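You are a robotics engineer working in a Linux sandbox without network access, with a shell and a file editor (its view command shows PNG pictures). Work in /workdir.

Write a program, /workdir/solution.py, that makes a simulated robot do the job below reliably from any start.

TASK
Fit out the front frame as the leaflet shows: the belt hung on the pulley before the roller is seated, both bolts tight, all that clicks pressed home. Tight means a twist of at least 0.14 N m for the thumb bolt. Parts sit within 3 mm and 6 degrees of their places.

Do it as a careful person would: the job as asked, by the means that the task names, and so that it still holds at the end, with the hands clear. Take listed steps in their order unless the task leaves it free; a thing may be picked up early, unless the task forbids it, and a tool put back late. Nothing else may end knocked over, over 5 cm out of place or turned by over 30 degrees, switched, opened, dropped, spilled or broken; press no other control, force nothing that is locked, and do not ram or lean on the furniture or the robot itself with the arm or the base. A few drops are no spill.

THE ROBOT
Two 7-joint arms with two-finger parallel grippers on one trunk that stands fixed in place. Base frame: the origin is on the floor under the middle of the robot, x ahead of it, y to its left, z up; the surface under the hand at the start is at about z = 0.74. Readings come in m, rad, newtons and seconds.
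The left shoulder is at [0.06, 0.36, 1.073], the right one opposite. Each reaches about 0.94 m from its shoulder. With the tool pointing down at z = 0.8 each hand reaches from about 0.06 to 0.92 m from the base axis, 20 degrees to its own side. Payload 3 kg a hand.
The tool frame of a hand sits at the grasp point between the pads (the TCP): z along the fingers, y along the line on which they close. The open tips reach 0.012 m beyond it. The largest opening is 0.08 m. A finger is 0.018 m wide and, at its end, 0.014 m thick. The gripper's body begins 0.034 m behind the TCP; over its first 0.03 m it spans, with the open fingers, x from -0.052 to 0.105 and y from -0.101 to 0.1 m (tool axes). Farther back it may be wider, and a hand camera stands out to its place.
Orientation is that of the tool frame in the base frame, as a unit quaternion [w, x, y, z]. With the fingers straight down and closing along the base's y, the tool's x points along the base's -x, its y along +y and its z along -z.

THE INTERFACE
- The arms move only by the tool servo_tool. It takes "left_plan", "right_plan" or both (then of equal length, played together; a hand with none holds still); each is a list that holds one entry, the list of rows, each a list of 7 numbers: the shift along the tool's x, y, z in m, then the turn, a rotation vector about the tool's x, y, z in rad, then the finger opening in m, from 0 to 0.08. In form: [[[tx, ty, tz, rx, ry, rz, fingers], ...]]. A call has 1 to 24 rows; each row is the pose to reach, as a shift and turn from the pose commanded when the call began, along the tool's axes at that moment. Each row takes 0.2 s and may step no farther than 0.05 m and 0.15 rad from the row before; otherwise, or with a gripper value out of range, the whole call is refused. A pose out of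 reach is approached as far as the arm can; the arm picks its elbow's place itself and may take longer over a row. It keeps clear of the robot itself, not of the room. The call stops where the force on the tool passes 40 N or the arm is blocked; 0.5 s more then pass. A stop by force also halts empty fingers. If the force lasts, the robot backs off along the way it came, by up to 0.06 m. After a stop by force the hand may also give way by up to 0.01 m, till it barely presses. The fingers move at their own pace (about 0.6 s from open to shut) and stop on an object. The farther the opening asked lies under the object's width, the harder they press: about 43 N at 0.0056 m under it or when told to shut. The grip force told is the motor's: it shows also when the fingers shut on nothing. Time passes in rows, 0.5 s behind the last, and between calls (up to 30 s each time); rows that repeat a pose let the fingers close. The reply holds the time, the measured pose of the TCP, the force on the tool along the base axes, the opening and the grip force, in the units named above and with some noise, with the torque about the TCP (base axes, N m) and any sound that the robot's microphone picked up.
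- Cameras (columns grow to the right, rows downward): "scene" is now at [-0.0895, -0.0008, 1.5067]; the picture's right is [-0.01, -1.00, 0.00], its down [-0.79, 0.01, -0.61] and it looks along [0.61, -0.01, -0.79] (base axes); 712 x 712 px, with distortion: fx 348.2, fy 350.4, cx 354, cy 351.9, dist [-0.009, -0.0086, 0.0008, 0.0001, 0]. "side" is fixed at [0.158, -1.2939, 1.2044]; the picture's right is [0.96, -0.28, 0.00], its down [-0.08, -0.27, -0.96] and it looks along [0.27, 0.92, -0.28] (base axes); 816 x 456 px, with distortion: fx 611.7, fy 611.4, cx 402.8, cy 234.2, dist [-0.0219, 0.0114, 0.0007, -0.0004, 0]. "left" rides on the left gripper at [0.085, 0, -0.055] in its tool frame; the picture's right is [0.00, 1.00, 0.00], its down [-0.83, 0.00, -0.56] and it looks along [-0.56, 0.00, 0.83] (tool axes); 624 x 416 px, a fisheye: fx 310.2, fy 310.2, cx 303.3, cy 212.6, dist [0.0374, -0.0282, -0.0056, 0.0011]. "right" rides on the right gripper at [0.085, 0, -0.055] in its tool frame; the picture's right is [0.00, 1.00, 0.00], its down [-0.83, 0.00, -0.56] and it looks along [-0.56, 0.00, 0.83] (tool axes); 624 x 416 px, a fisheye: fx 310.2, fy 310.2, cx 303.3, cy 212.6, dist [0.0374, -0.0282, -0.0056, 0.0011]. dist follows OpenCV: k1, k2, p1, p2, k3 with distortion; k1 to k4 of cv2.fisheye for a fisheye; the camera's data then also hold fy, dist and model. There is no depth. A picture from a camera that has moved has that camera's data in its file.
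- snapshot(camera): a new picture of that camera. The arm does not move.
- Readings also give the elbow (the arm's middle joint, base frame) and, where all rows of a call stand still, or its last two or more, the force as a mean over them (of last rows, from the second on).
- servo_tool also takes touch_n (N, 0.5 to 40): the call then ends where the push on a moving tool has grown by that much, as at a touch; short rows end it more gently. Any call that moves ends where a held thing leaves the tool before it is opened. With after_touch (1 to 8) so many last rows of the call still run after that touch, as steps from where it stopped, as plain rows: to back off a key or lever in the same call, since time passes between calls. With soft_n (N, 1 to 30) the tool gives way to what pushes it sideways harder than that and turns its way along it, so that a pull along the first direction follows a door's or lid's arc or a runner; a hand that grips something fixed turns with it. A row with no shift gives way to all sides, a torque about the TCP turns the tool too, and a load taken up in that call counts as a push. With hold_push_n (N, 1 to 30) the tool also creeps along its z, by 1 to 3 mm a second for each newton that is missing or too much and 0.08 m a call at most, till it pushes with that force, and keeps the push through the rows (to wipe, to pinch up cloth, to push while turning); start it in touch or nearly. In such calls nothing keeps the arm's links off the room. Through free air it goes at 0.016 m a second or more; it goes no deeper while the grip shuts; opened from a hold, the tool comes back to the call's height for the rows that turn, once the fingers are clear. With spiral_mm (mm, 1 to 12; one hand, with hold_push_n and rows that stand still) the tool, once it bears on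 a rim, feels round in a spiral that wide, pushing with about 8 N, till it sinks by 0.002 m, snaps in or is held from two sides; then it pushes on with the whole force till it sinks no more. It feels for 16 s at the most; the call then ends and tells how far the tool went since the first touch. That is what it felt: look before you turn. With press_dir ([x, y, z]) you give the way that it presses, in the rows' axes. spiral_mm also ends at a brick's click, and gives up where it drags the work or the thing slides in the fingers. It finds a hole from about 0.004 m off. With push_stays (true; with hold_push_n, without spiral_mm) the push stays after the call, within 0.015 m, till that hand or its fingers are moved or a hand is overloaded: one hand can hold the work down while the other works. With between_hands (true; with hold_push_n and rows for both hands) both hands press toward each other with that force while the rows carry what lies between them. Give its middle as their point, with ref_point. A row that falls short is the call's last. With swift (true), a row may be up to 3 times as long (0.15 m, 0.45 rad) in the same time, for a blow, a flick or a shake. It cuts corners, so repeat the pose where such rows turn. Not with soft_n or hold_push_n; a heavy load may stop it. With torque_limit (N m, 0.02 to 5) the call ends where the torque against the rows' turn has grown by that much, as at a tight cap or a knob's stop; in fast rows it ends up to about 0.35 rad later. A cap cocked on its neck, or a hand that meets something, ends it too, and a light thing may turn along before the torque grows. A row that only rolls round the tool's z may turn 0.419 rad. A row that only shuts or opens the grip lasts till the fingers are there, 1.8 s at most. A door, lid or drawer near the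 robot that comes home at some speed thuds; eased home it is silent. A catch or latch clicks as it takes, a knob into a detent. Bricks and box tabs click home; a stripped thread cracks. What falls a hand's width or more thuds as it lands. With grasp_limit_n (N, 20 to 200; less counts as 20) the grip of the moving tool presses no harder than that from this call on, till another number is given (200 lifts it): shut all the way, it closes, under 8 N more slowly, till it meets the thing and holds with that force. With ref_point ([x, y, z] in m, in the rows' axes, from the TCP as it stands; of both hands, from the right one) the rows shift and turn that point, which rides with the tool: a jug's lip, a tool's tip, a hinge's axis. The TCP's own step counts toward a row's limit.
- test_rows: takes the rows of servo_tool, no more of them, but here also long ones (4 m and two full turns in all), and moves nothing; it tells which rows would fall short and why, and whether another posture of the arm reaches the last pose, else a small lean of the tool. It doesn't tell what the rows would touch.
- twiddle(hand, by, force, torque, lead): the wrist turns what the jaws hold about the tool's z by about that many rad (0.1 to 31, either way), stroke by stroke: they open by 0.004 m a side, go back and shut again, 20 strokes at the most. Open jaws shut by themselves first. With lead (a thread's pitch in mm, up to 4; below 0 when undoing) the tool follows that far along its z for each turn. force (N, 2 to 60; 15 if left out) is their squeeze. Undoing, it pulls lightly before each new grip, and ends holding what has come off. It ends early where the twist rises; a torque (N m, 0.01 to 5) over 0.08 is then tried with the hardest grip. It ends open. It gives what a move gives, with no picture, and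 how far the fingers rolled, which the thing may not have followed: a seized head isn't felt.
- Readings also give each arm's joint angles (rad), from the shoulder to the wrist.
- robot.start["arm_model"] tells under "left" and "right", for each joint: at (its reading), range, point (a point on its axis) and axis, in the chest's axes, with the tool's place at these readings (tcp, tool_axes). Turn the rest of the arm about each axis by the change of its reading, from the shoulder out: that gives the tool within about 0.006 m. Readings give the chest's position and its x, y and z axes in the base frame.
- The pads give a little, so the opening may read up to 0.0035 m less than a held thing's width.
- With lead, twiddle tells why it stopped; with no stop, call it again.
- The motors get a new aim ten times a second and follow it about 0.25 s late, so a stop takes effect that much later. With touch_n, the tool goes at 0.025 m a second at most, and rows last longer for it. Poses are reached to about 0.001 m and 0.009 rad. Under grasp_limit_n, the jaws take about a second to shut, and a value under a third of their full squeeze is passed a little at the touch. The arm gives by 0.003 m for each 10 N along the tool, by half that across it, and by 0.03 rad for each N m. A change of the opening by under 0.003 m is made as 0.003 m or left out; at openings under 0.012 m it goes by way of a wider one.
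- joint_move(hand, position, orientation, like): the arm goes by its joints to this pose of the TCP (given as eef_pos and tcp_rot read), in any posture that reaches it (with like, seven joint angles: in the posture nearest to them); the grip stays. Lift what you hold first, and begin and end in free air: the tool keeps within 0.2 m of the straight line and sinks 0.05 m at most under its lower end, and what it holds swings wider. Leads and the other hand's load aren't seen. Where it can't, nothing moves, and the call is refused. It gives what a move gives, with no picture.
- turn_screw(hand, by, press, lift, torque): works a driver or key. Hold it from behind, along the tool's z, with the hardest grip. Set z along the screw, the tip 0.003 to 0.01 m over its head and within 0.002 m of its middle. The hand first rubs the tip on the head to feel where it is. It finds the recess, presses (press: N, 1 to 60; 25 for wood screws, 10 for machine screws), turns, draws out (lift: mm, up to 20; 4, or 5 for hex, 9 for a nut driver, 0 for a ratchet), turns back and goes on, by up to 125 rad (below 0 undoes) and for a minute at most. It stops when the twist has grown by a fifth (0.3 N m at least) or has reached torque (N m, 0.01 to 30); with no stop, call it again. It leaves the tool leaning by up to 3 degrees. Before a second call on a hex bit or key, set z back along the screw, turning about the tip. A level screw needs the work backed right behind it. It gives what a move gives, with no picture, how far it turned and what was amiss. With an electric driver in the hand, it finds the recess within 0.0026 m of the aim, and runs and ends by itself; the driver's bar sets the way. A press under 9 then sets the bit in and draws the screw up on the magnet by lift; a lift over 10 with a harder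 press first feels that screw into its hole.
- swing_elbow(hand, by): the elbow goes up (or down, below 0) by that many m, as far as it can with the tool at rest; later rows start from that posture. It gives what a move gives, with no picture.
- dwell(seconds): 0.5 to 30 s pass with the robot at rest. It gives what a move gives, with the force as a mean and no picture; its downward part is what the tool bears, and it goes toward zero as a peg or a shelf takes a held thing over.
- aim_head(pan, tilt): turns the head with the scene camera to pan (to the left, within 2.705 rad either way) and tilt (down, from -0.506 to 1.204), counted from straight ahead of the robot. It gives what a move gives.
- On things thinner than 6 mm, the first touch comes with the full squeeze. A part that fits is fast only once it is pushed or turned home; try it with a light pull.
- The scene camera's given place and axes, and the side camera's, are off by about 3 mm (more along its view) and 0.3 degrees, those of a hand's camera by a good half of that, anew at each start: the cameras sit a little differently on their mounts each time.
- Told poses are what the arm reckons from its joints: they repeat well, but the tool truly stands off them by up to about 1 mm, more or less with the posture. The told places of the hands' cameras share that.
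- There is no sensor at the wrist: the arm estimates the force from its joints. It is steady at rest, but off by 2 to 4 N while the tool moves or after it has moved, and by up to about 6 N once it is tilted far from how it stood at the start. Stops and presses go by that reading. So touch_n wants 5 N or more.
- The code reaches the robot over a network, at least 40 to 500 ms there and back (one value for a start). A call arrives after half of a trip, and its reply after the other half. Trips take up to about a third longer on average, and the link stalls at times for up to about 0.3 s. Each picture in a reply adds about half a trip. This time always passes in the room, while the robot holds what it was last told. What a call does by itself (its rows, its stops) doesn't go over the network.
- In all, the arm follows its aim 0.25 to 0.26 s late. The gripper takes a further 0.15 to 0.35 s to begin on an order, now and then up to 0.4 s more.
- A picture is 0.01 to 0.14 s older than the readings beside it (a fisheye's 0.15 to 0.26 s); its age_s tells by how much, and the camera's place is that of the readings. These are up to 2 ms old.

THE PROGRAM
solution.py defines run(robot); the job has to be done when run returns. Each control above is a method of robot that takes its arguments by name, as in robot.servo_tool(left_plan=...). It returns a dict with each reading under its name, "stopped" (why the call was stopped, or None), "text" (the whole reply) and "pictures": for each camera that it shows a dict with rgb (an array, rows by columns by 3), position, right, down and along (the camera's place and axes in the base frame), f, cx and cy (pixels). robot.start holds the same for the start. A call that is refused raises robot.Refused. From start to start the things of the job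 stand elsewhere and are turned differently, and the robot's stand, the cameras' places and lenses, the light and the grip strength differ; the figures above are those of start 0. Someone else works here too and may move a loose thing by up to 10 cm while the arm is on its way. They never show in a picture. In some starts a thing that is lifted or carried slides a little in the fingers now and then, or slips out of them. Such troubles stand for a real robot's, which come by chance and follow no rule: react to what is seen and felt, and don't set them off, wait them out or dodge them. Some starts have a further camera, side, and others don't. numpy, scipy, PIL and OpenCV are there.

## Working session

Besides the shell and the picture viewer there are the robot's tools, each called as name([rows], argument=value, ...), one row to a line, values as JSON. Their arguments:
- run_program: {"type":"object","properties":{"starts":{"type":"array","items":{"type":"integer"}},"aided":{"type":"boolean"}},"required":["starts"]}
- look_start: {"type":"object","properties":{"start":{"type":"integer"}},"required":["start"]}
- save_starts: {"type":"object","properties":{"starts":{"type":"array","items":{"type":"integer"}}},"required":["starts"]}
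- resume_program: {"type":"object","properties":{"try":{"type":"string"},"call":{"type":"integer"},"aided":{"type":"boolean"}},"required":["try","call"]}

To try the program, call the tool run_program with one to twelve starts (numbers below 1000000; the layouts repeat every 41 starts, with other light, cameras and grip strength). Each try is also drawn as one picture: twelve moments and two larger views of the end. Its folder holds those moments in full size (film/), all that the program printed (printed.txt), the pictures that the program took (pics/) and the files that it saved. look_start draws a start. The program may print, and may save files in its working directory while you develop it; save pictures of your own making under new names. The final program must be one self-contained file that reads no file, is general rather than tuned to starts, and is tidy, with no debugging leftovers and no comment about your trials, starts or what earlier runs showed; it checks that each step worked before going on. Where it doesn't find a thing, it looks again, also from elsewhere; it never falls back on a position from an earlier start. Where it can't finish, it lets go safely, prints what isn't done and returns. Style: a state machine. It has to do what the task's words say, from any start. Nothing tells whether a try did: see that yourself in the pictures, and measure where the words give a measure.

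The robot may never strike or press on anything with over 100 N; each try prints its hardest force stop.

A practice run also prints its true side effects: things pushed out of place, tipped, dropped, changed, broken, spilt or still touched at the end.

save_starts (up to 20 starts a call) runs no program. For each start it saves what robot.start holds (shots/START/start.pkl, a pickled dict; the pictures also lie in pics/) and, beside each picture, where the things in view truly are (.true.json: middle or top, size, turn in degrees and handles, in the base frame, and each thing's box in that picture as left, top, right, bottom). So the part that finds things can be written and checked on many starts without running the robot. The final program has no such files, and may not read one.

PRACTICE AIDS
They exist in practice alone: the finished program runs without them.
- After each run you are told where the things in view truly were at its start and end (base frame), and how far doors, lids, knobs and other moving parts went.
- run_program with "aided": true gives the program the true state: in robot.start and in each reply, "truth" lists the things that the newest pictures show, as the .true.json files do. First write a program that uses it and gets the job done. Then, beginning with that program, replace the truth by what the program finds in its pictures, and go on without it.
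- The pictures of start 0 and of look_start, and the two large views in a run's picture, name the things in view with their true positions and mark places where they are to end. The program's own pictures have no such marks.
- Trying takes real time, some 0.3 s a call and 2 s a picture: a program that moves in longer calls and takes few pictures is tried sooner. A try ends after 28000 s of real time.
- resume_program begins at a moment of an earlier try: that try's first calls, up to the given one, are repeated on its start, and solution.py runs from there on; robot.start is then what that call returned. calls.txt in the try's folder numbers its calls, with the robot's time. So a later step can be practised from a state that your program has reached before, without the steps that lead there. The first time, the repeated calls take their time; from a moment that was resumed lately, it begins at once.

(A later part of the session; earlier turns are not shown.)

```bash
cd /workdir/dev; cat src/60_job.py
```

```text
# ------------------------------------------------------------------ the job

ATTEMPTS, MOST_LOOKS = 10, 14
HEAD_AIMS = [(0, 0.9), (0, 0.7), (0.3, 0.8), (-0.3, 0.8)]
BOLT_TORQUE, BOLT_SWEEP, BOLT_STROKES = 0.25, 84 * DEG, (24, 44)    # N m; one stroke; the fewest and the most


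class State(Enum):
    ORIENT = auto()
    SEARCH = auto()
    CHOOSE = auto()
    APPROACH = auto()
    GRASP = auto()
    CARRY = auto()
    SET_ASIDE = auto()
    INSERT = auto()
    HANG = auto()
    TIGHTEN = auto()
    RELEASE = auto()
    INSPECT = auto()
    PRESS = auto()
    ADVANCE = auto()
    RECOVER = auto()
    FINISH = auto()
    END = auto()


class Job:
    """The state machine. Each state is a method that returns the next state."""

    def __init__(self, robot):
        self.robot, self.readings = robot, dict(robot.start)
        self.bench, self.hands, self.transfer = Bench(), [], Transfer()
        self.steps, self.attempts, self.holding = list(STEPS), 0, False

    def run(self, state=State.ORIENT):
        while state is not State.END:
            mark(self, state)  #DBG
            try:
                state = getattr(self, state.name.lower())()
            except (Hindered, self.robot.Refused) as trouble:
                print(f"{self.kind.name}, {state.name.lower()}: {trouble}")
                state = State.END if state is State.FINISH else State.RECOVER

    @property
    def kind(self):
        return self.steps[0][0]

    @property
    def seat(self):
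        return hanging_belt(self.bench.first(ROLLER).pose) if self.kind is BELT else self.steps[0][1]

    @property
    def hand(self):
        return self.transfer.hand

    @property
    def piece(self):
        return self.transfer.piece

    @property
    def held(self):
        """The pose of the piece in the fingers."""
        return self.hand.pose @ inverse(self.transfer.hold)

    def clear_for(self, hand):
        for other in self.hands:
            if other is not hand and distance_between(other.aim, other.rest) > 30 * MM:
                other.move(*route(other, other.aim, other.rest, self.bench.bodies()))

    def can_travel(self, hand, end, *further):
        self.clear_for(hand)
        return hand.reaches([*route(hand, hand.aim, end, self.bench.bodies()), *further])

    def travel(self, hand, end):
        """Bring a hand to a pose, the other one out of its way first."""
        self.clear_for(hand)
        load = [apply(inverse(self.transfer.hold), self.piece.kind.shape.skin)] if self.holding else []
        hand.move(*route(hand, hand.aim, end, self.bench.bodies(), load), pace=CARRY if load else FAST)

    def look_over(self, spots, worth):
        """A view from wherever the most worth of the spots is in sight."""
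        bodies = self.bench.bodies()
        for _, hand, tool in lookouts(self.hands, spots, worth, bodies):
            if room([tool], FULL_OPENING, bodies) > 10 * MM and self.can_travel(hand, tool):
                hand.opening = FULL_OPENING
                self.travel(hand, tool)
                return self.bench.look(hand)
        raise Hindered("nowhere to look from")

    def look_at_piece(self, tool):
        """Match the piece in a view from a tool pose; the roller is looked at from over its end."""
        hand, piece = self.hand, self.piece
        hand.opening = FULL_OPENING
        self.travel(hand, piece.pose @ OVER_ROLLER_END if piece.kind is ROLLER else tool)
        view = self.bench.look(hand)
        match = locate(piece.kind, piece.pose, [view], self.bench.bodies(piece), 5 * MM)
        note("  seen", p6(inverse(piece.pose) @ match.pose), match.score, match.share)  #DBG
        self.bench.review(view, piece)
        return view, match

    def look_at_load(self):
        """See that the piece is still in the fingers, and how it sits there."""
        if not self.grips():
            raise Hindered("it has left the fingers")
        if self.piece.kind is not ROLLER:
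            view = self.bench.look(self.hand, [Body(self.piece.kind.shape, self.held)])
            match = locate_held(self.piece.kind, self.held, self.hand.pose, view, self.bench.bodies())
            self.transfer.hold = inverse(match.pose) @ self.hand.pose

    def grips(self):
        return abs(self.hand.width - self.transfer.width) < 5 * MM and self.hand.width > self.hand.opening + 0.6 * MM

    def tool_at(self, goal):
        """The tool pose at which the piece, held as it is, stands at a goal, with the least turn."""
        tools = [goal @ turn @ self.transfer.hold for turn in self.piece.kind.turns]
        return min(tools, key=lambda tool: angle_between(tool, self.hand.aim))

    # -------------------------------------------------------------- states

    def orient(self):
        """Move the hands out of the head camera's sight, and find the frame and the leaflet with it."""
        self.hands = [Hand(self.robot, side, self.readings, pose(TABLE_HEIGHT * Z)) for side in SIDES]
        for hand in self.hands:
            hand.move(shifted(hand.aim, max(hand.rest[2, 3] - hand.aim[2, 3], 0) * Z), hand.rest)
        for pan, tilt in HEAD_AIMS:
            view = View(self.robot.snapshot(camera="scene")["pictures"]["scene"])
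            camera = Camera(find_frame(view), spread_of((3, 3, 5), 0.3))
            camera.register(view, [])
            note("  frame", p6(camera.bench), view.frame_score)  #DBG
            if view.frame_score > NO_MATCH:
                for hand in self.hands:
                    hand.expect(camera.bench)
                leaflet = nudge(LEAFLET, find_leaflet(view), [view], self.bench.bodies(), 42 * MM, 12 * DEG)
                self.bench.fixtures.append(Body(LEAFLET_STAND, leaflet))
                note("  leaflet", p6(leaflet))  #DBG
                return State.SEARCH
            self.robot.aim_head(pan=pan, tilt=tilt)
        return State.FINISH

    def search(self):
        """Look from one place after another, first where the missing pieces were last, until they are found."""
        spots = FLOOR[1::3, 1::3].reshape(-1, 3) + 12 * MM * Z
        worth, views = np.full(len(spots), 0.01), []
        for piece in self.bench.missing:
            piece.sought = True
            if piece.lost_at is None:
                worth += np.where(spots[:, 0] < 0.24, 1, 0.2) * (spots[:, 2] < 20 * MM)
            else:
                worth += np.exp(-(np.linalg.norm((spots - piece.lost_at)[:, :2], axis=1) / 0.12) ** 2)
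        at_first = worth.sum()
        while self.bench.missing and len(views) < MOST_LOOKS:
            views.append(self.look_over(spots, worth))
            self.bench.review(views[-1])
            worth[views[-1].shows(spots, self.bench.bodies())
                  & (np.linalg.norm(spots - views[-1].eye, axis=1) < SIGHT_RANGE)] *= 0.15
            note("  search", len(views), worth.sum() / at_first, [p.kind.name for p in self.bench.missing][:5])  #DBG
            if worth.sum() < 0.2 * at_first:
                self.bench.discover(views, FAIR_MATCH if len(views) < 0.7 * MOST_LOOKS else WEAK_MATCH)
        return State.CHOOSE

    def choose(self):
        """Plan how the next piece gets to its seat, or else to where it is easier to take."""
        self.attempts += 1
        if self.attempts > ATTEMPTS:
            return State.FINISH
        pieces = [p for p in self.bench.pieces if p.kind is self.kind and p.pose is not None and not p.fitted]
        if not pieces or any(not p.sought or (p.kind, self.kind) == (ROLLER, BELT) for p in self.bench.missing):
            return State.SEARCH
        piece = min(pieces, key=lambda p: distance_between(p.pose, self.seat))
        bodies = self.bench.bodies(piece)
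        if self.kind is BELT:
            self.transfer = plan_belt(self.hands, piece, self.bench.first(ROLLER).pose, bodies)
        else:
            self.transfer = plan_transfer(self.hands, piece, shifted(self.seat, self.kind.let_go * MM * Z), bodies)
        if not self.hand:
            self.transfer = plan_aside(self.hands, piece, bodies)
        return State.APPROACH if self.hand else State.FINISH

    def approach(self):
        """Go over the piece and see that it still lies as planned."""
        hand, piece, pick = self.hand, self.piece, self.transfer.pick
        if not self.can_travel(hand, pick.way[-1], pick.way[0]):
            raise Hindered("it is out of reach")
        _, match = self.look_at_piece(pick.way[-1])
        if match.absent:
            piece.lose(piece.pose)
        elif match.share > 0.3:
            change = match.pose @ inverse(piece.pose)
            piece.pose, pick.way = match.pose, [change @ tool for tool in pick.way]
        return State.GRASP if all(p.sought for p in self.bench.missing) else State.SEARCH

    def grasp(self):
        """Come down round the piece, close on it and lift it."""
        hand, piece, pick = self.hand, self.piece, self.transfer.pick
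        hand.opening = pick.opening
        if piece.kind is ROLLER:
            self.travel(hand, pick.way[-1])
        if hand.feel(*pick.way[::-1], pace=5 * MM):
            raise Hindered("the hand met something on its way down")
        hand.opening = self.transfer.width - 3 * MM if piece.kind.soft else 0
        hand.follow([self.tool_at(piece.pose)] * 4)
        if not self.grips():
            raise Hindered(f"the fingers closed to {hand.width / MM:.0f} mm")
        self.holding = True
        self.bench.lift(piece)
        way = [tool @ inverse(pick.way[0]) @ hand.aim for tool in pick.way[1:]]
        hand.move(*way[:-1], shifted(way[-1], (LIFT - HOVER) * Z), pace=SLOW)
        return State.CARRY

    def carry(self):
        """Bring the piece over its goal, or the belt beside the roller's end, and see how it sits in the fingers."""
        hand, kind, transfer = self.hand, self.piece.kind, self.transfer
        if kind is BELT and not transfer.aside:
            self.travel(hand, shifted(transfer.goal, BELT_WAY[0]) @ transfer.hold)
        else:
            put = put_access(hand, kind, transfer.hold, transfer.width, transfer.goal, self.bench.bodies())
            tool = put.way[0] if put.way else transfer.goal @ transfer.hold
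            self.travel(hand, shifted(tool, (kind.rim - kind.let_go + 12) * MM * Z))
        self.look_at_load()
        return State.SET_ASIDE if transfer.aside else State.HANG if kind is BELT else State.INSERT

    def set_aside(self):
        self.hand.feel(shifted(self.tool_at(self.transfer.goal), -5 * MM * Z))
        return State.RELEASE

    def insert(self):
        """Lower the piece, feel round for the seat if it bears on the rim, and push it in."""
        hand, kind, tool = self.hand, self.kind, self.tool_at(self.transfer.goal)
        hand.clicked = False
        hand.move(shifted(tool, (kind.rim - kind.let_go + 6) * MM * Z), pace=SLOW)
        touched = hand.feel(shifted(tool, 0 if kind.let_go else -4 * MM * Z))
        note("  high", (hand.pose[2, 3] - tool[2, 3]) / MM)  #DBG
        if touched and hand.pose[2, 3] - tool[2, 3] > min(kind.rim - 3.5, 9.5) * MM:
            if not hand.feel_round() or np.linalg.norm((hand.pose - tool)[:2, 3]) > 7 * MM:
                raise Hindered("it does not sink into its seat")
            note("  high", (hand.pose[2, 3] - tool[2, 3]) / MM)  #DBG
        if kind is BOLT:
            return State.TIGHTEN
        if not kind.let_go and kind is not ROLLER:
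            hand.push_down(14 if kind is MODULE else FIRM_PUSH)
            note("  high", (hand.pose[2, 3] - tool[2, 3]) / MM)  #DBG
        return State.RELEASE

    def hang(self):
        """Thread the belt onto the pulley; where it catches, back out the same way."""
        hand, transfer = self.hand, self.transfer
        way = [shifted(transfer.goal, shift) @ transfer.hold for shift in BELT_WAY]
        if hand.feel(*way, pace=3 * MM):
            hand.move(*[tool for tool in way[::-1] if tool[1, 3] < hand.pose[1, 3]], way[0], pace=3 * MM)
            raise Hindered("it caught on its way")
        return State.RELEASE

    def tighten(self):
        """Turn the bolt in short strokes, which keep the fingers off the roller, until its twist stops them."""
        hand, stops = self.hand, 0
        head = apply(self.held if self.holding else self.seat, BOLT.shape.high * Z)
        middle = min((tool_pose(np.r_[head[:2], self.seat[2, 3] + 40 * MM], side * 90 * DEG) for side in SIDES),
                     key=hand.strain)
        if self.holding:
            hand.move(shifted(middle, (hand.pose - middle)[2, 3] * Z) @ pose(turn=BOLT_SWEEP / 2 * Z), pace=SLOW)
        hand.set_fingers(self.transfer.width + 7 * MM)
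        self.holding = False
        for count in range(BOLT_STROKES[1]):
            stops += hand.stroke(middle, BOLT_SWEEP, BOLT_TORQUE) and count >= BOLT_STROKES[0]
            if stops == 4:
                break
        note("  strokes", count + 1, "stops", stops)  #DBG
        return State.RELEASE

    def release(self):
        hand, piece = self.hand, self.piece
        hand.set_fingers(self.transfer.put.opening + max(hand.width - self.transfer.width, 0) * self.holding)
        self.holding = False
        self.bench.lay(piece, self.transfer.goal if self.transfer.aside else self.seat)
        if piece.kind is BELT:
            hand.move(hand.aim @ pose(-HOVER * Z), pace=SLOW / 2)
        else:
            hand.move(shifted(hand.aim, 50 * MM * Z), pace=SLOW)
        return State.INSPECT

    def inspect(self):
        """See that the piece has stayed where it was put."""
        piece, kind = self.piece, self.piece.kind
        view, match = self.look_at_piece(self.hand.aim)
        if match.absent or self.transfer.aside:
            piece.lose(piece.pose)
            return State.SEARCH
        if kind is ROLLER and distance_between(match.pose, piece.pose) > 0.7 * MM:
            self.bench.lay(piece, match.pose)
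            return State.CHOOSE
        if kind is BOLT:
            sights = sights_of(Body(kind.shape, piece.pose), [view], self.bench.bodies(piece))
            note("  bolt", p6(best_shift(sights, piece.pose, grid(0, 0, ticks(9 * MM, 0.25 * MM)))[0]))  #DBG
        return State.ADVANCE if kind in (BELT, ROLLER, BOLT) or self.hand.clicked else State.PRESS

    def press(self):
        """Press the piece home with the shut fingers; how deep they get tells whether it is seated."""
        hand, kind, top = self.hand, self.kind, apply(self.seat, self.kind.shape.high * Z)
        tool = press_access(hand, top, self.bench.bodies(self.piece)).way[0]
        hand.opening = 0
        self.travel(hand, shifted(tool, (kind.rim + 4) * MM * Z))
        hand.feel(shifted(tool, -5 * MM * Z))
        note("  top", (hand.pose[2, 3] - tool[2, 3]) / MM)  #DBG
        for newtons in FIRM_PUSH, HARD_PUSH:
            hand.push_down(newtons)
            if hand.clicked or not kind.clicks:
                break
        proud = hand.pose[2, 3] - tool[2, 3]
        note("  top", proud / MM)  #DBG
        hand.move(shifted(hand.aim, 40 * MM * Z))
        if hand.clicked or (abs(proud) < 2.5 * MM and not kind.clicks):
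            return State.ADVANCE
        self.piece.pose = shifted(self.seat, proud * Z)
        print(f"{kind.name}: not home")
        return State.CHOOSE

    def advance(self):
        self.piece.fitted = True
        if len(self.steps) == 1:
            return State.FINISH
        self.steps, self.attempts = self.steps[1:], 0
        return State.CHOOSE

    def recover(self):
        """Try again with what is still in the fingers, or else open them and look for it."""
        hand = self.hand
        self.attempts += 1
        if self.attempts > ATTEMPTS or not self.hands:
            return State.FINISH
        if self.holding and self.grips():
            hand.move(shifted(hand.aim, 20 * MM * Z), pace=SLOW)
            return State.CARRY
        if hand and not self.piece.fitted:
            if not self.holding:
                hand.failed_at.append(self.transfer.pick.way[0])
            self.piece.lose(self.held if self.piece.pose is None else self.piece.pose)
            self.holding = False
            hand.set_fingers(max(hand.width, self.transfer.width + 6 * MM))
            hand.move(shifted(hand.aim, max(0.14 - hand.aim[2, 3], 0) * Z), pace=SLOW)
        return State.CHOOSE

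    def finish(self):
        for hand in self.hands:
            hand.move(*route(hand, hand.aim, hand.rest, self.bench.bodies()))
        print("Not done:", [piece.kind.name for piece in self.bench.pieces if not piece.fitted])
        return State.END


def run(robot):
    Job(robot).run()
```

```bash
cd /workdir/dev; cat harness.py build.py lib.py lg.sh sub.py; cat t10.py t11.py
```

```text
# ---- development harness (never part of the final file)
import time as _time, pickle as _pickle, base64 as _b64, zlib as _zlib, traceback as _tb, builtins as _bi
_LOG=None; _N=[0]; _JOB=[None]; RESUME=globals().get('RESUME'); SKIP=globals().get('SKIP',()); STOP=globals().get('STOP')
def p6(T): return np.round(np.r_[T[:3,3]/MM,rotvec(T)/DEG],1).tolist()
def note(*a):
    if _LOG: _LOG.write(' '.join(f'{x:.2f}' if isinstance(x,(float,np.floating)) else str(x) for x in a)+'\n'); _LOG.flush()
def print(*a): note('PRINT',*a); _bi.print(f'[{_N[0]}]',*[str(x)[:150] for x in a])
_KNOWN=('clock','left_','right_','chest','head pan','left joints','right joints','stops so far','truth')
class _Robot:
    def __init__(s,r): s.r=r; s.start=r.start; s.Refused=r.Refused
    def __getattr__(s,n):
        def f(**k):
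            try: r=getattr(s.r,n)(**k)
            except s.r.Refused as e: note('   REFUSED',n,e); raise
            _N[0]+=1; job=_JOB[0]
            side='left' if 'left_plan' in k else 'right' if 'right_plan' in k else k.get('hand',k.get('camera'))
            h=[h for h in job.hands if h.name==side]; line=f'   #{_N[0]} {n} {side} '+' '.join(f'{a}={len(v[0]) if "plan" in a else v}' for a,v in k.items() if a not in('camera','hand','press_dir')).replace(f'{side}_plan=','rows=')
            if h and side+'_eef_pos' in r and n!='test_rows':
                line+=f' t={r["clock"]:.0f} p={np.round(apply(h[0].base,r[side+"_eef_pos"])/MM,1).tolist()} F={np.round(r[side+"_wrist_force"]).astype(int).tolist()} w={r[side+"_width"]/MM:.1f} g={r[side+"_finger_force"]:.0f}'
            extra=[l for l in r['text'].split('\n') if l and not l.startswith(_KNOWN)] if n!='snapshot' else []
            extra=' | '.join(extra).replace('the force on the tool changed by as much as was asked','TOUCH').replace("; the commanded pose now lies on the row's line, as far along as the tool got",'')
            note(line,extra[:400])
            if n=='snapshot' and r.get('truth') and job.steps and _CUR[0] not in('SEARCH','ORIENT'):
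                for t in r['truth']:
                    if t['name'].split()[-1] in (job.kind.name.split()[-1],)+(('belt','roller') if job.kind in (BELT,ROLLER) else ()):
                        note('      TRUE',t['name'],np.round((np.array(t['centre'])-_ORG[0])/MM,1).tolist(),'yaw',t['yaw'],'tilt',t['tilt'],t['foot_top_z'])
            return r
        return f
_ORG=[np.array([.5,-.015,.74])]
_CONST={id(v):k for k,v in list(globals().items()) if isinstance(v,(Kind,Shape,Paint))}
_CLS={c.__name__:c for c in list(globals().values()) if isinstance(c,type) and c.__module__==Job.__module__ and not issubclass(c,Enum)}
def _dump(o,memo):
    if id(o) in _CONST: return ('const',_CONST[id(o)])
    if isinstance(o,_Robot): return ('robot',)
    if isinstance(o,State): return ('state',o.name)
    if o is _JOB[0].readings: return ('readings',)
    if type(o).__name__ in _CLS:
        if id(o) in memo: return ('ref',id(o))
        memo.add(id(o)); d=dict(vars(o))
        if isinstance(o,View): d={k:v for k,v in d.items() if k not in('rgb','shades','painted','grain')}
        return ('obj',id(o),type(o).__name__,{k:_dump(v,memo) for k,v in d.items()})
    if isinstance(o,(list,tuple)): return ('seq',isinstance(o,tuple),[_dump(v,memo) for v in o])
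    return ('raw',o)
def _load(d,memo,robot,rd):
    t=d[0]
    if t=='const': return globals()[d[1]]
    if t=='robot': return robot
    if t=='state': return State[d[1]]
    if t=='readings': return rd
    if t=='ref': return memo[d[1]]
    if t=='seq': return (tuple if d[1] else list)(_load(v,memo,robot,rd) for v in d[2])
    if t=='obj':
        o=memo[d[1]]=Job(robot) if d[2]=='Job' else Bench() if d[2]=='Bench' else object.__new__(_CLS[d[2]])
        for k,v in d[3].items():
            if k not in('boxes','top'): o.__dict__[k]=_load(v,memo,robot,rd)
        return o
    return d[1]
_STATES={}; _LOOKS={}; _look0=Bench.look
def _look(self,hand,held=()):
    v=_look0(self,hand,held); job=_JOB[0]
    _LOOKS[_N[0]]=_zlib.compress(_pickle.dumps((v.pose,hand.name,{k:x for k,x in job.readings.items() if k not in('pictures','text')},_dump(job,set()),_CUR[0],_ORG[0])))
    d=p6(v.dbg[1])
    if max(map(abs,d[:3]))>2 or v.frame_score<.5: note('  registered',d,'score',v.frame_score,'points',v.dbg[3])
    return v
Bench.look=_look; _CUR=[None]
class _Stop(BaseException): pass
class _Skip(BaseException): pass
def mark(job,state):
    if state is State.FINISH and len(job.steps)>1 and job.hands and globals().get('GO_ON'): raise _Skip
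    if state is State.CHOOSE:
        while job.steps and job.steps[0][0].name.split()[-1] in SKIP: job.steps=job.steps[1:]
        if not job.steps or job.steps[0][0].name.split()[-1]==STOP: raise _Stop
    tf=job.transfer; _CUR[0]=state.name
    note(f'== {state.name} {job.kind.name if job.steps else ""} after #{_N[0]} try {job.attempts} cpu {_time.process_time():.0f} wall {_time.time()-_T0[0]:.0f}',
         *(('|',tf.hand.name,'cost',float(tf.cost),'piece',p6(tf.piece.pose),'hold',p6(tf.hold@DOWN),'open',tf.pick.opening/MM,'way',len(tf.pick.way),'aside' if tf.aside else '') if state is State.APPROACH else ()))
    _STATES.setdefault(_N[0],_zlib.compress(_pickle.dumps((state.name,_dump(job,set()),_ORG[0]))))
_T0=[0]
def run(robot):
    global _LOG
    _LOG=open('log.txt','w'); _T0[0]=_time.time(); robot=_Robot(robot); state=State.ORIENT
    if RESUME:
        n,blob=min(RESUME,key=lambda e:abs(e[0]-robot.start['clock']))[1:]
        name,d,_ORG[0]=_pickle.loads(_zlib.decompress(_b64.b64decode(blob))); _N[0]=n; state=State[name]
        job=_load(d,{},robot,dict(robot.start))
    else:
        job=Job(robot)
        for t in robot.start.get('truth') or ():
            if 'roller' in t['name']: _ORG[0]=np.array([t['centre'][0]+.187,t['centre'][1],.74])
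    _JOB[0]=job
    try:
        if 'experiment' in globals(): experiment(job,state)
        else:
            while True:
                try: job.run(state); break
                except _Skip:
                    print('SKIPPED',job.kind.name); h=job.hand
                    if job.holding: h.set_fingers(h.width+8*MM); job.holding=False
                    for p in job.bench.missing:
                        if p.kind is job.kind: p.fitted=True
                    job.steps,job.attempts,state=job.steps[1:],0,State.CHOOSE
    except _Stop: print('stopped as set')
    except Exception: note(_tb.format_exc()); _bi.print(_tb.format_exc()[-700:])
    _pickle.dump(_LOOKS,open('looks.pkl','wb')); _pickle.dump(_STATES,open('states.pkl','wb')); _bi.print('calls',_N[0],'clock',job.readings['clock'],'wall',round(_time.time()-_T0[0]),'cpu',round(_time.process_time()))
"""build.py final | [skip=a,b] [stop=kind] [resume=RUN:CALL,...] [extra.py]: concatenate src/*.py into solution.py"""
import glob,sys,pickle,base64
src=''.join(open(f).read() for f in sorted(glob.glob('/workdir/dev/src/*.py')))
args=sys.argv[1:]
if args==['final']: src=''.join(l for l in src.splitlines(True) if '#DBG' not in l)
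else:
    src+='\n\n'; extra=''
    for a in args:
        if a.startswith('skip='): src+=f'SKIP={a[5:].split(",")}\n'
        elif a[0].isupper(): src+=a+'\n'
        elif a.startswith('stop='): src+=f'STOP={a[5:]!r}\n'
        elif a.startswith('resume='):
            out=[]
            for e in a[7:].split(','):
                run,n=e.split(':'); d=glob.glob(f'/workdir/runs/{run}*')[0]; n=int(n)
                clock=[float(l.split()[1]) for l in open(d+'/calls.txt') if l.split()[0]==str(n)][0]
                out.append((clock,n,base64.b64encode(pickle.load(open(d+'/states.pkl','rb'))[n]).decode()))
            src+=f'RESUME={out!r}\n'
        else: extra+='\n\n'+open('/workdir/dev/'+a).read()
    src+=open('/workdir/dev/harness.py').read()+extra
compile(src,'solution.py','exec')
open('/workdir/solution.py','w').write(src); print(len(src.splitlines()),'lines')
import glob,json,time,pickle,geo,sys
from geo import save,tile
for _f in sorted(glob.glob('/workdir/dev/src/*.py')): exec(compile(open(_f).read(),_f,'exec'))
np.set_printoptions(precision=2,suppress=True,linewidth=170)
def loadview(f):
    v=View(geo.load(f)); v.name=f; return v
def note(*a): print(*[f"{x:.2f}" if isinstance(x,(float,np.floating)) else x for x in a])
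def mark(*a): pass
def p6(T): return np.round(np.r_[T[:3,3]/MM,rotvec(T)/DEG],2)
def overlay(v,bodies,k=1,crop=None,gain=1.0,size=None,mask=True,others=()):
    im=v.rgb*gain
    if mask: im=im*(0.6+0.4*v.usable[...,None])+(1-v.usable[...,None])*np.array([40,0,40])
    im=cv2.resize((255*np.clip(im/255,0,1)**0.8).astype(np.uint8),None,fx=k,fy=k,interpolation=cv2.INTER_CUBIC)
    for b in bodies:
        sp=2**round(np.log2(v.pixel_size(b.centre if crop is None else np.array(crop))*6/k/MM))*MM
        P=apply(b.pose,b.shape.outline(apply(b.back,v.eye),sp)[0]); P=P[~hidden(v.eye,P,[o for o in bodies if o is not b],0.0001)]
        for u in v.project(P):
            cv2.circle(im,tuple(np.round(((u+.5)*k-.5)*16).astype(int).tolist()),9,(255,255,0),-1,cv2.LINE_AA,4)
    if crop is not None:
        u=np.clip((v.project(np.array(crop))*k).astype(int),0,np.array(im.shape[1::-1])); w,h=size or (400,400)
        im=np.pad(im,((h,h),(w,w),(0,0)))[u[1]+h//2:u[1]+h//2+h,u[0]+w//2:u[0]+w//2+w]
    return im[::-1,::-1].copy() if v.fisheye else im.copy()
def shot_truth(s):
    T={}
    for f in glob.glob(f'/workdir/shots/{s%41}/pics/*.true.json'):
        j=json.load(open(f)); j=j if isinstance(j,list) else j['things']
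        for t in j: T[(t['name'],round(t['centre'][1],3))]=t
    T=list(T.values()); r=[t for t in T if 'roller' in t['name']][0]['centre']
    return np.array([r[0]+.187,r[1],.74]),T
def survey_views(run):
    lf,out=pickle.load(open(f'/workdir/runs/{run}/survey.pkl','rb'))
    bench=Bench(); bench.fixtures+=[Body(ROLLER.shape,ROLLER.stands[0]),Body(LEAFLET_STAND,lf)]
    views=[]
    for f,(n,vp,hp) in zip(geo.pics(run,'[lr]*')[2:],out):
        v=loadview(f); v.pose=vp; v.blind(gripper(80)[0].solids,hp)
        table = FLOOR[::2, ::2].reshape(-1, 3) * (1, 1, 0) + 2 * MM * Z
        v.balance(table[v.shows(table, bench.bodies())]); views.append(v)
    sv=loadview(geo.pics(run,'scene')[-1]); Camera(find_frame(sv),spread_of((3,3,5),.3)).register(sv,bench.bodies()[1:])
    oth=bench.bodies()[:-1]; t=time.time()
    a=nudge(LEAFLET,find_leaflet(sv),[sv],oth,42*MM,12*DEG); t1=time.time(); b=nudge(LEAFLET,a,views[:4]+[sv],oth,15*MM,3*DEG)
    print('leaflet',p6(a),p6(b),t1-t,time.time()-t1); bench.fixtures[-1]=Body(LEAFLET_STAND,b)
    return bench,views
def truth_err(s,kind,T):
    o,tr=shot_truth(s); c=[t for t in tr if kind.name.split()[-1] == t['name'].split()[-1]]
    if not c: return None
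    t=min(c,key=lambda t:np.linalg.norm((np.array(t['centre'])-o-T[:3,3])[:2]))
    return np.round(np.r_[(T[:3,3]-np.array(t['centre'])+o)[:2]/MM, 0 if kind.ways_round==0 else (rotvec(T)[2]/DEG-t['yaw']-90+90)%180-90],1)
LENS=pose([.085,0,-.055])@pose(turn=-np.arcsin(.559)*Y)@pose(turn=np.pi/2*Z)
def old_survey(run):
    import os
    fn=f'/tmp/old_{run}.pkl'; bench=Bench(); bench.fixtures+=[Body(ROLLER.shape,ROLLER.stands[0])]
    known=pickle.load(open(fn,'rb')) if os.path.exists(fn) else {}
    views=[]
    for h in ('left','right'):
        cam=Camera(pose([.5,-.015,.74]),spread_of((3,3,1),(.08,.08,.3)),spread_of((1.5,1.5,3),.2))
        for f in geo.pics(run,h)[1:]:
            v=loadview(f); v.blind(gripper(80)[0].solids,v.told@inverse(LENS@cam.mount))
            if f in known: v.pose=known[f]
            else: cam.register(v,bench.bodies()[1:]); known[f]=v.pose
            table = FLOOR[::2, ::2].reshape(-1, 3) * (1, 1, 0) + 2 * MM * Z
            v.balance(table[v.shows(table, bench.bodies())]); views.append(v)
    pickle.dump(known,open(fn,'wb'))
    return bench,views
def crops(body,views,others,n=6,size=300,lines=True,gain=1.2):
    vs=sorted([v for v in views if v.shows(apply(body.pose,body.shape.skin[::9]),others).mean()>.7],key=lambda v:v.pixel_size(body.centre))[:n]
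    return [overlay(v,[body] if lines else [],min(8,size*v.pixel_size(body.centre)/body.shape.radius/2.5),body.centre,gain,(size,size)) for v in vs]
def topmap(bodies,c,half=.13,res=.001,extra=()):
    st=ticks(half,res)[::-1]; P=grid(st,st,0)+np.r_[c[:2],0]; eye=np.r_[c[:2],20.]
    d=np.min([b.hit(eye,unit(P-eye)) for b in bodies],0); h=(20-d*np.abs(unit(P-eye)[:,2])).reshape(len(st),-1)
    im=cv2.applyColorMap(np.clip(h/.1*255+30,0,255).astype(np.uint8),cv2.COLORMAP_VIRIDIS)[...,::-1].copy()
    for pts,col in extra:
        for p in pts: cv2.circle(im,(round((c[1]+half-p[1])/res),round((c[0]+half-p[0])/res)),0,col,-1)
    return im

import zlib,os,functools
_h=open('/workdir/dev/harness.py').read()
exec(_h[_h.index('_CONST='):_h.index('_STATES=')])
class _Robot: start={}; Refused=KeyError
def rundir(run): return sorted(glob.glob(f'/workdir/runs/{run}*'),key=len)[0]
def picture_of(run,n):
    d=rundir(run); snaps=[int(l.split()[0]) for l in open(d+'/calls.txt') if 'snapshot' in l]
    fs=sorted([f for f in glob.glob(d+'/pics/*.png') if not os.path.basename(f).startswith('000_')],key=lambda f:int(os.path.basename(f).split('_')[0]))
    return fs[snaps.index(n)-len(snaps)]
@functools.cache
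def looks(run): return pickle.load(open(rundir(run)+'/looks.pkl','rb'))
def look_list(run): return [(n,pickle.loads(zlib.decompress(b))[4]) for n,b in looks(run).items()]
def job_at(run,n):
    st=pickle.load(open(rundir(run)+'/states.pkl','rb')); name,d,org=pickle.loads(zlib.decompress(st[max(k for k in st if k<=n)]))
    rd={}; job=_load(d,{},_Robot(),rd)
    for h in job.hands:
        x,y,z,w=Rotation.from_matrix(h.told_aim[:3,:3]).as_quat(); rd.update({h.name+'_eef_pos':h.told_aim[:3,3],h.name+'_tcp_rot':[w,x,y,z],h.name+'_width':h.opening})
    return job
def moment(run,n):
    vp,name,rd,d,state,org=pickle.loads(zlib.decompress(looks(run)[n])); job=_load(d,{},_Robot(),rd); job.state=state; job.org=org
    h=[h for h in job.hands if h.name==name][0]; v=loadview(picture_of(run,n)); v.pose=vp; v.blind(gripper(round(h.width/MM))[0].solids,h.pose)
    table = FLOOR[::2, ::2].reshape(-1, 3) * (1, 1, 0) + 2 * MM * Z
    v.balance(table[v.shows(table, job.bench.bodies())]); v.hand=h
    return job,v
def true_pose(job,kind,near):
    c=[t for t in job.readings.get('truth') or () if t['name'].split()[-1]==kind.name.split()[-1]]
    if c:
        t=min(c,key=lambda t:np.linalg.norm(np.array(t['centre'])-job.org-near[:3,3])); return (np.array(t['centre'])-job.org),t['yaw'],t['tilt']
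#!/bin/bash
# lg.sh RUN [from] [to]: brief log;  with range: full log of those calls
f=$(ls -d /workdir/runs/$1* | head -1)/log.txt
if [ -z "$2" ]; then grep -E "APPROACH|held|seen|strokes|^  bolt|top |high |heard|PRINT|review|REFUSED|out of reach|left the|Error" $f | sed 's/servo_tool //; s/stopped in row//; s/ after / /; s/cpu [0-9]* wall [0-9]* //; s/, /,/g; s/-0\.0\b/0/g; s/\.0\b//g' | cut -c1-170 | awk '/^  (high|top|seen|strokes|bolt)/{printf "%s;",$0;next}{printf "\n%s",$0}'; echo
else awk -v a=$2 -v b=$3 '{if(match($0,/^   #[0-9]+/)) n=substr($0,5,RLENGTH-4)+0; if(n>=a&&n<=b) print}' $f | sed 's/servo_tool //; s/stopped in row//; s/, /,/g; s/cpu [0-9]* wall [0-9]*//' | cut -c1-${4:-230}; fi
def sub(p,*pairs):
    p='/workdir/dev/'+p; s=open(p).read()
    for a,b in pairs:
        assert s.count(a)==1,(p,a,s.count(a)); s=s.replace(a,b)
    open(p,'w').write(s)
from lib import *
def note(*a): pass
KINDS={k.name.split()[-1]:k for k,_ in STEPS}
def truth_bench(s):
    st=pickle.load(open(f'/workdir/shots/{s}/start.pkl','rb')); o,tr=shot_truth(s)
    hands=[Hand(None,sd,dict(st),pose(o)) for sd in SIDES]; bench=Bench()
    for h in hands: h.told_aim=inverse(h.base)@h.rest
    sv=View(st['pictures']['scene']); sv.pose=inverse(pose(o))@sv.told
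    bench.fixtures.append(Body(LEAFLET_STAND,nudge(LEAFLET,find_leaflet(sv),[sv],bench.bodies(),42*MM,12*DEG)))
    for t in tr:
        k=KINDS.get(t['name'].split()[-1])
        if k is None: print('?',t['name']); continue
        p=[p for p in bench.pieces if p.kind is k and p.pose is None][0]
        p.pose=pose((np.array(t['centre'])-o)*(1,1,0),(t['yaw']+90)*DEG*Z)
        if k.stands: p.pose=min(k.stands,key=lambda T:distance_between(T,p.pose))
    return hands,bench
if __name__=='__main__':
  for s in range(int(sys.argv[1]),40,2):
    hands,bench=truth_bench(s); line=f'{s:2d}'; t=time.time()
    for kind,seat in STEPS:
        ps=[p for p in bench.pieces if p.kind is kind and p.pose is not None and not p.fitted]
        if kind is BELT: ps[0].pose=None; continue
        if not ps: continue
        p=min(ps,key=lambda p:distance_between(p.pose,seat))
        tf=plan_transfer(hands,p,shifted(seat,kind.let_go*MM*Z),bench.bodies(p))
        line+=f' {kind.name.split()[-1][:3]}:'+(f'{tf.hand.name[0]}{tf.cost:.0f}'+(f'/{tilt_of(tf.hold@DOWN)/DEG:.0f}' if tilt_of(tf.hold@DOWN)>.01 else '')+'s'*(len(tf.pick.way)>2) if tf.hand else 'XXXX')
        p.pose,p.fitted=seat,True
    print(line,f'{time.time()-t:.0f}s',flush=True)
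from t10 import *
ims=[]
C=[(0,GROMMET,1),(8,GROMMET,1),(12,GROMMET,1),(18,GROMMET,1),(26,GROMMET,1),(5,GROMMET,1),(7,GROMMET,1),(11,GROMMET,1),(15,GROMMET,1),(27,GROMMET,1),(29,GROMMET,1),(33,GROMMET,1),(37,GROMMET,1),(0,HOOD,1),(2,HOOD,-1),(21,HOOD,1),(29,HOOD,1),(31,HOOD,-1),(14,BUMPER,1),(30,BUMPER,1),(11,BUMPER,1),(24,CUSHION,-1),(9,CUSHION,-1)]
def case(c):
    s,kind,side=c
    hands,bench=truth_bench(s)
    for k,seat in STEPS:
        if k is kind or (k is BUMPER and kind is CUSHION): break
        ps=[p for p in bench.pieces if p.kind is k and p.pose is not None and not p.fitted]
        if ps: p=ps[0]; p.pose,p.fitted=seat,True
    seat=[T for k,T in STEPS if k is kind and T[1,3]*side>=0][0]
    p=[p for p in bench.pieces if p.kind is kind and p.pose[1,3]*side>0][0]; b=bench.bodies(p); c0=p.pose[:3,3]
    ex=[(apply(p.pose,kind.shape.skin),(255,0,0))]; line=f'{s} {kind.name}'; t=time.time()
    for k in range(3):
        tf=plan_transfer(hands,p,seat,b)
        if tf.hand: line+=f' direct {tf.cost:.0f}'; break
        tf=plan_push(hands,p,b)
        if not tf.hand: line+=' NONE'; break
        f,r=gripper(round(tf.pick.opening/MM))
        if k==0: ex=[(apply(tf.pick.way[1],r.skin),(200,200,200)),(apply(tf.pick.way[1],f.skin),(0,255,255))]+ex
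        ex.append((apply(tf.goal,kind.shape.skin),(255,160,0)))
        line+=f' push {tf.cost:.0f} {tf.hand.name} open {tf.pick.opening} z {tf.pick.way[0][:3,2]} by {(tf.goal-p.pose)[:2,3]/MM} way {len(tf.pick.way)};'; p.pose=tf.goal
    print(line,round(time.time()-t),flush=True)
    im=topmap(b,c0,.13,.001,ex); cv2.putText(im,f'{s}',(2,14),0,.45,(255,255,255),1); return im
from multiprocessing import Pool
def f(i): return case(C[i])
tile(Pool(2).map(f,range(len(C)),1),'/tmp/a.png',6)
```

```bash
cd /workdir/dev; ./lg.sh 018_start13 | cut -c1-210 | head -120
```

```text
== APPROACH power module #23 try 1 | left cost 7.92 piece [-213.1,383,0,0,0,-0.1] hold [0,-0.5,33.4,7.9,-7.9,89.8] open 56.00 way 2   seen [-1.4,-1.1,-0.2,0,0,0.2] 1.17 1.00;
held 1.66 0.91 [0,-1.3,0.6,-0.2,0.6,0.1] 1.66 0.91 [0,-1.3,0.6,-0.2,0.6,0.1]  high -0.13;  high -0.03;  seen [0.1,-0.7,0,0,0,0] 1.06 1.00;  top 0.03;  top 0.03;
== APPROACH capacitor #44 try 1 | left cost 0.22 piece [-126.7,392.3,0.1,0,0,0] hold [0,0,26,0,0,0] open 37.00 way 2   seen [0,1,-0.1,0,0,0] 1.76 1.00;
held 1.63 0.46 [0,-0.1,-0.9,0,-0.1,0] 1.63 0.46 [0,-0.1,-0.9,0,-0.1,0]  high 0.00;  high -0.40;  seen [0.5,0.4,0,0,0,0] 1.54 0.79;  top -0.30;  top -0.30;
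== APPROACH motor pad #64 try 1 | right cost 1.22 piece [119.8,-281.1,-0.1,0,0,0] hold [-0.5,0,20.9,0,-10,0] open 36.00 way 2   seen [0,0.3,-0.1,0,0,0] 1.66 1.00;
held 1.59 0.55 [-5.1,0.5,1.4,0,-1.3,-0.1] 1.59 0.55 [-5.1,0.5,1.4,0,-1.3,-0.1]  high 6.70;  high 0.20;  seen [0,0.2,-0.1,0,0,0] 1.52 0.89;  top -0.25;  top -1.15;
== APPROACH motor pad #85 try 1 | left cost 0.94 piece [154.9,423.3,0,0,0,0] hold [-0.5,0,20.9,0,-10,0] open 36.00 way 2   seen [0.6,-0.2,-0.1,0,0,0] 1.71 1.00;
held 1.63 0.58 [-2.2,1.1,0.2,-0.1,-0.5,0] 1.63 0.58 [-2.2,1.1,0.2,-0.1,-0.5,0]  high 8.46;  high -2.94;  seen [-1,0.1,0,0,0,0] 1.62 1.00;  top -0.45;  top -1.25;
== APPROACH sensor #107 try 1 | right cost 2.66 piece [-62.5,-335.9,0,0,0,29.6] hold [0,0,33,0,0,90] open 24.00 way 2   seen [0.2,0,-0.1,0,0,1.4] 1.80 1.00;
held 1.73 0.48 [0.5,0.5,-1.3,-0.1,-1.8,0.1] 1.74 0.53 [-8.3,0.4,0.4,-0.1,25.7,0.1]  high 1.46;
   #120 right rows=23 touch_n=27 t=336 p=[16.7,-165.4,66] F=[1,1,1] w=11.6 g=33 heard: snap |  15 (right hand): TOUCH  high 0.36;  seen [0.8,-0.5,0.1,0,0,0.1] 1.82 0.72;
== APPROACH breaker #124 try 1 | left cost 3.58 piece [-187.1,-256,-0.1,0,0,0] hold [1.5,0,23.9,0,30,0] open 28.00 way 2   seen [-0.3,0,0,0,0,0] 1.60 1.00;
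held 1.55 0.53 [1.5,-0.7,0.3,0.2,0.5,0.3] 1.55 0.53 [1.5,-0.7,0.3,0.2,0.5,0.3]  high 0.59;
   #138 left rows=23 touch_n=27 t=386 p=[99.8,56.7,92.7] F=[-1,0,1] w=14.8 g=33 heard: snap |  17 (left hand): TOUCH  high -0.81;  seen [0.1,0,0,0,0,0] 1.66 0.82;
== APPROACH cord grommet #142 try 1 | right cost 10.38 piece [-201.7,200.9,0,0,0,81.9] hold [0.8,2.1,27.7,-28.4,42.1,63.8] open 58.69 way 4 aside  seen [0.7,0.6,0,0,0,-1.6] 1.76 0.97;
PRINT cord grommet,grasp: the fingers closed to 36 mm
== APPROACH cord grommet #166 try 4 | right cost 11.83 piece [-197.5,200.8,0.1,0,0,62.7] hold [1.6,9.2,27.7,-30.2,41.3,67.8] open 55.19 way 4 aside  seen [-0.1,-0.7,0,0,0,0.1] 1.74 0.80;
PRINT cord grommet,grasp: the fingers closed to 35 mm
PRINT SKIPPED cord grommet
== APPROACH switch #172 try 1 | left cost 5.46 piece [-192.3,273.9,0.2,0,0,60.6] hold [2.2,0,23.7,0,48,0] open 40.00 way 2 
   #173 right rows=24 t=488 p=[-204.1,204.7,117.8] F=[1,1,-2] w=27.8 g=0  5 (right hand): the held thing left the tool; the commanded pose is now the measured one
PRINT switch,approach:  5 (right hand): the held thing left the tool; the commanded pose is now the measured one
  review cord grommet [-196.9,200.3,0,0,0,62.7] 0.05 0.80
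  review roller [-187,0.4,73,0,0,0] 0.01 0.68
  review wheel [-60,-405.1,4.3,0,0,-0.3] 0.31 1.00
  review belt [-167.2,-363.5,0,0,0,0] 0.87 1.00
  review thumb bolt [24.1,404.6,2.7,0,0,0] 0.85 0.79
  review belt [-167.2,-363.5,0,0,0,0] 0.89 1.00
  review belt [-167.2,-363.5,0,0,0,0] 0.87 1.00
  review belt [-167.2,-363.5,0,0,0,0] 0.76 1.00
  review belt [-167.2,-363.5,0,0,0,0] 0.85 1.00
PRINT SKIPPED switch
== APPROACH wheel #242 try 1 | left cost 0.38 piece [-59.8,404.5,4.4,0,0,-1.6] hold [0,0,53,0,0,0] open 30.00 way 2   seen [-0.2,0.7,0.1,0,0,1.3] 1.22 1.00;
held 1.06 0.73 [1.7,1.2,-1.5,0.1,0.3,-0.1] 1.06 0.65 [-1.3,0,5.1,0.2,-15.1,-0.8]  high 2.35;  seen [5.1,0.4,0,0,0,-3.2] 0.67 0.74;  top 1.12;  top 0.92;
  review belt [-167.2,-363.5,0,0,0,0] 0.88 1.00
  review belt [-167.2,-363.5,0,0,0,0] 0.86 1.00
  review belt [-167.2,-363.5,0,0,0,0] 0.90 1.00
  review belt [-167.2,-363.5,0,0,0,0] 0.75 1.00
  review belt [-167.2,-363.5,0,0,0,0] 0.88 1.00
  review belt [-167.2,-363.5,0,0,0,0] 0.83 1.00
  review belt [-167.2,-363.5,0,0,0,0] 0.87 1.00
  review belt [-167.2,-363.5,0,0,0,0] 0.88 1.00
  review belt [-167.2,-363.5,0,0,0,0] 0.86 1.00
  review belt [-167.2,-363.5,0,0,0,0] 0.74 1.00
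  review belt [-167.2,-363.5,0,0,0,0] 0.87 1.00
  review belt [-167.2,-363.5,0,0,0,0] 0.86 1.00
  review belt [-167.2,-363.5,0,0,0,0] 0.87 1.00
PRINT SKIPPED wheel
== APPROACH hood #402 try 1 | right cost 10.89 piece [-44.8,-277.8,-0.3,0,0,19.4] hold [0,7.2,23.7,-37.5,37.5,84.2] open 75.00 way 2   seen [-0.1,0.3,0,0,0,0.2] 1.92 1.00;
PRINT hood,grasp: the hand met something on its way down
  review belt [-167.2,-363.5,0,0,0,0] 0.83 1.00
  review belt [-167.2,-363.5,0,0,0,0] 0.79 1.00
  review belt [-167.2,-363.5,0,0,0,0] 0.83 1.00
  review hood [-45.1,-277.8,-0.2,0,0,19.6] 0.70 1.00
  review belt [-167.2,-363.5,0,0,0,0] 0.80 1.00
== APPROACH hood #443 try 4 | right cost 15.15 piece [-45.1,-277.8,-0.2,0,0,19.6] hold [0,7.2,23.7,-37.5,37.5,84.2] open 75.00 way 2 
PRINT hood,approach: it is out of reach
PRINT SKIPPED hood
== APPROACH hood #444 try 1 | left cost 12.46 piece [-37.4,289.6,-0.3,0,0,151.9] hold [0,7.2,23.7,-37.5,37.5,84.2] open 69.00 way 2   seen [0.2,-0.4,0,0,0,-0.1] 1.91 1.00;
held 1.74 0.70 [0.7,0.1,0,-0.1,-1.4,-0.1] 1.79 0.69 [0.7,0.3,-0.3,-0.1,-5.1,-0.1]  high 2.19;
   #457 left rows=23 touch_n=27 t=1267 p=[40.2,249,73.9] F=[-4,0,3] w=62.3 g=32 heard: snap |  15 (left hand): TOUCH  high 0.79;  seen [0,0.1,0,0,0,-0.2] 1.71 1.00;
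  review belt [-167.2,-363.5,0,0,0,0] 0.80 1.00
  review hood [-45.1,-277.8,-0.2,0,0,19.6] 0.71 1.00
  review belt [-167.2,-363.5,0,0,0,0] 0.77 1.00
  review belt [-167.2,-363.5,0,0,0,0] 0.86 1.00
  review belt [-167.2,-363.5,0,0,0,0] 0.77 1.00
  review hood [-45.1,-277.8,-0.2,0,0,19.6] 0.68 1.00
  review belt [-167.2,-363.5,0,0,0,0] 0.78 1.00
  review belt [-167.2,-363.5,0,0,0,0] 0.85 1.00
  review belt [-167.2,-363.5,0,0,0,0] 0.82 1.00
  review belt [-167.2,-363.5,0,0,0,0] 0.85 1.00
  review hood [-45.1,-277.8,-0.2,0,0,19.6] 0.75 1.00
  review belt [-167.2,-363.5,0,0,0,0] 0.86 1.00
  review belt [-167.2,-363.5,0,0,0,0] 0.79 1.00
PRINT SKIPPED belt
  review belt [-167.2,-363.5,0,0,0,0] 0.77 1.00
  review belt [-167.2,-363.5,0,0,0,0] 0.87 1.00
  review belt [-167.2,-363.5,0,0,0,0] 0.86 1.00
  review belt [-167.2,-363.5,0,0,0,0] 0.79 1.00
  review belt [-167.2,-363.5,0,0,0,0] 0.85 1.00
  review belt [-167.2,-363.5,0,0,0,0] 0.85 1.00
PRINT SKIPPED roller
== APPROACH thumb bolt #743 try 1 | right cost 0.04 piece [25,-404.7,2.7,0,0,0] hold [0,0,41,0,0,0] open 36.00 way 2   seen [-1.7,-1.4,0,0,0,0] 1.51 0.86;
PRINT thumb bolt,grasp: the hand met something on its way down
  review belt [-167.2,-363.5,0,0,0,0] 0.86 1.00
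  review belt [-167.2,-363.5,0,0,0,0] 0.83 1.00
== APPROACH thumb bolt #757 try 4 | right cost 0.04 piece [22.6,-406.2,2.7,0,0,0] hold [0,0,41,0,0,0] open 36.00 way 2   seen [-0.1,-0.6,0,0,0,0] 1.68 0.86;
  review cord grommet [-253.6,-344.6,0,0,0,167.8] 0.03 1.00
  review belt [-167.2,-363.5,0,0,0,0] 0.85 1.00
  review belt [-167.2,-363.5,0,0,0,0] 0.85 1.00
  review belt [-167.2,-363.5,0,0,0,0] 0.87 1.00
  review belt [-167.2,-363.5,0,0,0,0] 0.89 1.00
PRINT SKIPPED thumb bolt
== APPROACH thumb bolt #796 try 1 | left cost 0.04 piece [24.1,404.6,2.7,0,0,0] hold [0,0,41,0,0,0] open 36.00 way 2   seen [0.7,0.3,-0.1,0,0,0] 2.03 0.84;
held 1.32 0.65 [-1.9,-1,0.2,-0.1,-0.2,0] 1.43 0.65 [-2.7,-0.9,0.8,0,-1.4,0]  high 5.29;  strokes 44 stops 2;  seen [0.8,0,-0.1,0,0,0] 1.95 0.82;  bolt [-60,210,55.8,0,0,0];
== APPROACH bumper #876 try 1 | left cost 3.04 piece [85.7,295,-0.1,0,0,0] hold [1.5,0,17.4,0,30,0] open 40.00 way 2   seen [0.2,-0.3,0,0,0,0] 1.85 1.00;
held 1.71 0.71 [-0.7,0.7,3.6,-0.1,-2.4,-0.2] 1.71 0.71 [-0.7,0.7,3.6,-0.1,-2.4,-0.2]  high 1.75;  high -4.95;  seen [0.2,-0.1,0,0,0,0] 1.66 1.00;  top 2.99;
   #895 left rows=23 touch_n=27 t=2450 p=[100.8,198.3,103.3] F=[-1,1,5] w=0 g=24 heard: snap |  16 (left hand): TOUCH  top 1.79;
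== APPROACH cushion #896 try 1 | left cost 0.20 piece [85.3,356,0,0,0,0] hold [0,0,14.5,0,0,0] open 38.00 way 2   seen [0.3,-0.4,0,0,0,0] 1.94 1.00;
held 1.84 0.47 [-0.1,1.2,-0.5,0,0.9,0] 1.85 0.47 [0,1.2,-0.5,0,1.4,0]  high 0.45;  high -1.65;  seen [0.9,0,0.1,0,0,0] 1.90 1.00;  top 2.18;
   #914 left rows=23 touch_n=27 t=2496 p=[-101.7,209.9,97.1] F=[-2,0,3] w=0 g=26 heard: snap |  13 (left hand): TOUCH  top 1.18;
== APPROACH bumper #915 try 1 | right cost 0.46 piece [205.7,-318,0,0,0,0] hold [0,0,14.5,0,0,0] open 40.00 way 2   seen [0.3,-0.2,-0.1,0,0,0] 1.73 1.00;
held 1.28 0.64 [-4.2,-0.1,4,0.1,-0.8,0] 1.31 0.59 [-2.1,-0.2,1.8,0,-3.5,0]  high 5.32;  high 4.62;  seen [1.3,0.8,0,0,0,0] 1.54 1.00;  top 1.23;
   #934 right rows=23 touch_n=27 t=2549 p=[100.8,-197.8,101.7] F=[1,1,5] w=0 g=25 heard: snap |  17 (right hand): TOUCH  top 0.23;
== APPROACH cushion #935 try 1 | right cost 0.24 piece [34,-339.6,0,0,0,0] hold [0,0,14.5,0,0,0] open 38.00 way 2   seen [0,0,0,0,0,0] 1.93 1.00;
held 1.86 0.48 [-0.3,-0.4,-0.4,0,1.1,0] 1.87 0.48 [-0.1,-0.4,-0.5,0,1.6,0]  high 1.48;
   #946 right rows=23 touch_n=27 t=2576 p=[-101.6,-209.4,82.1] F=[2,1,2] w=25.4 g=12 heard: snap |  12 (right hand): the force on the tool passed its limit at 40 N (the r  high -2.02;  seen [0.1,0.1,0.1,0,0,0] 
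  review thumb bolt [22.5,-406.8,2.8,0,0,0] 0.85 0.70
PRINT Not done: ['cord grommet','switch','hood','belt','thumb bolt']
```

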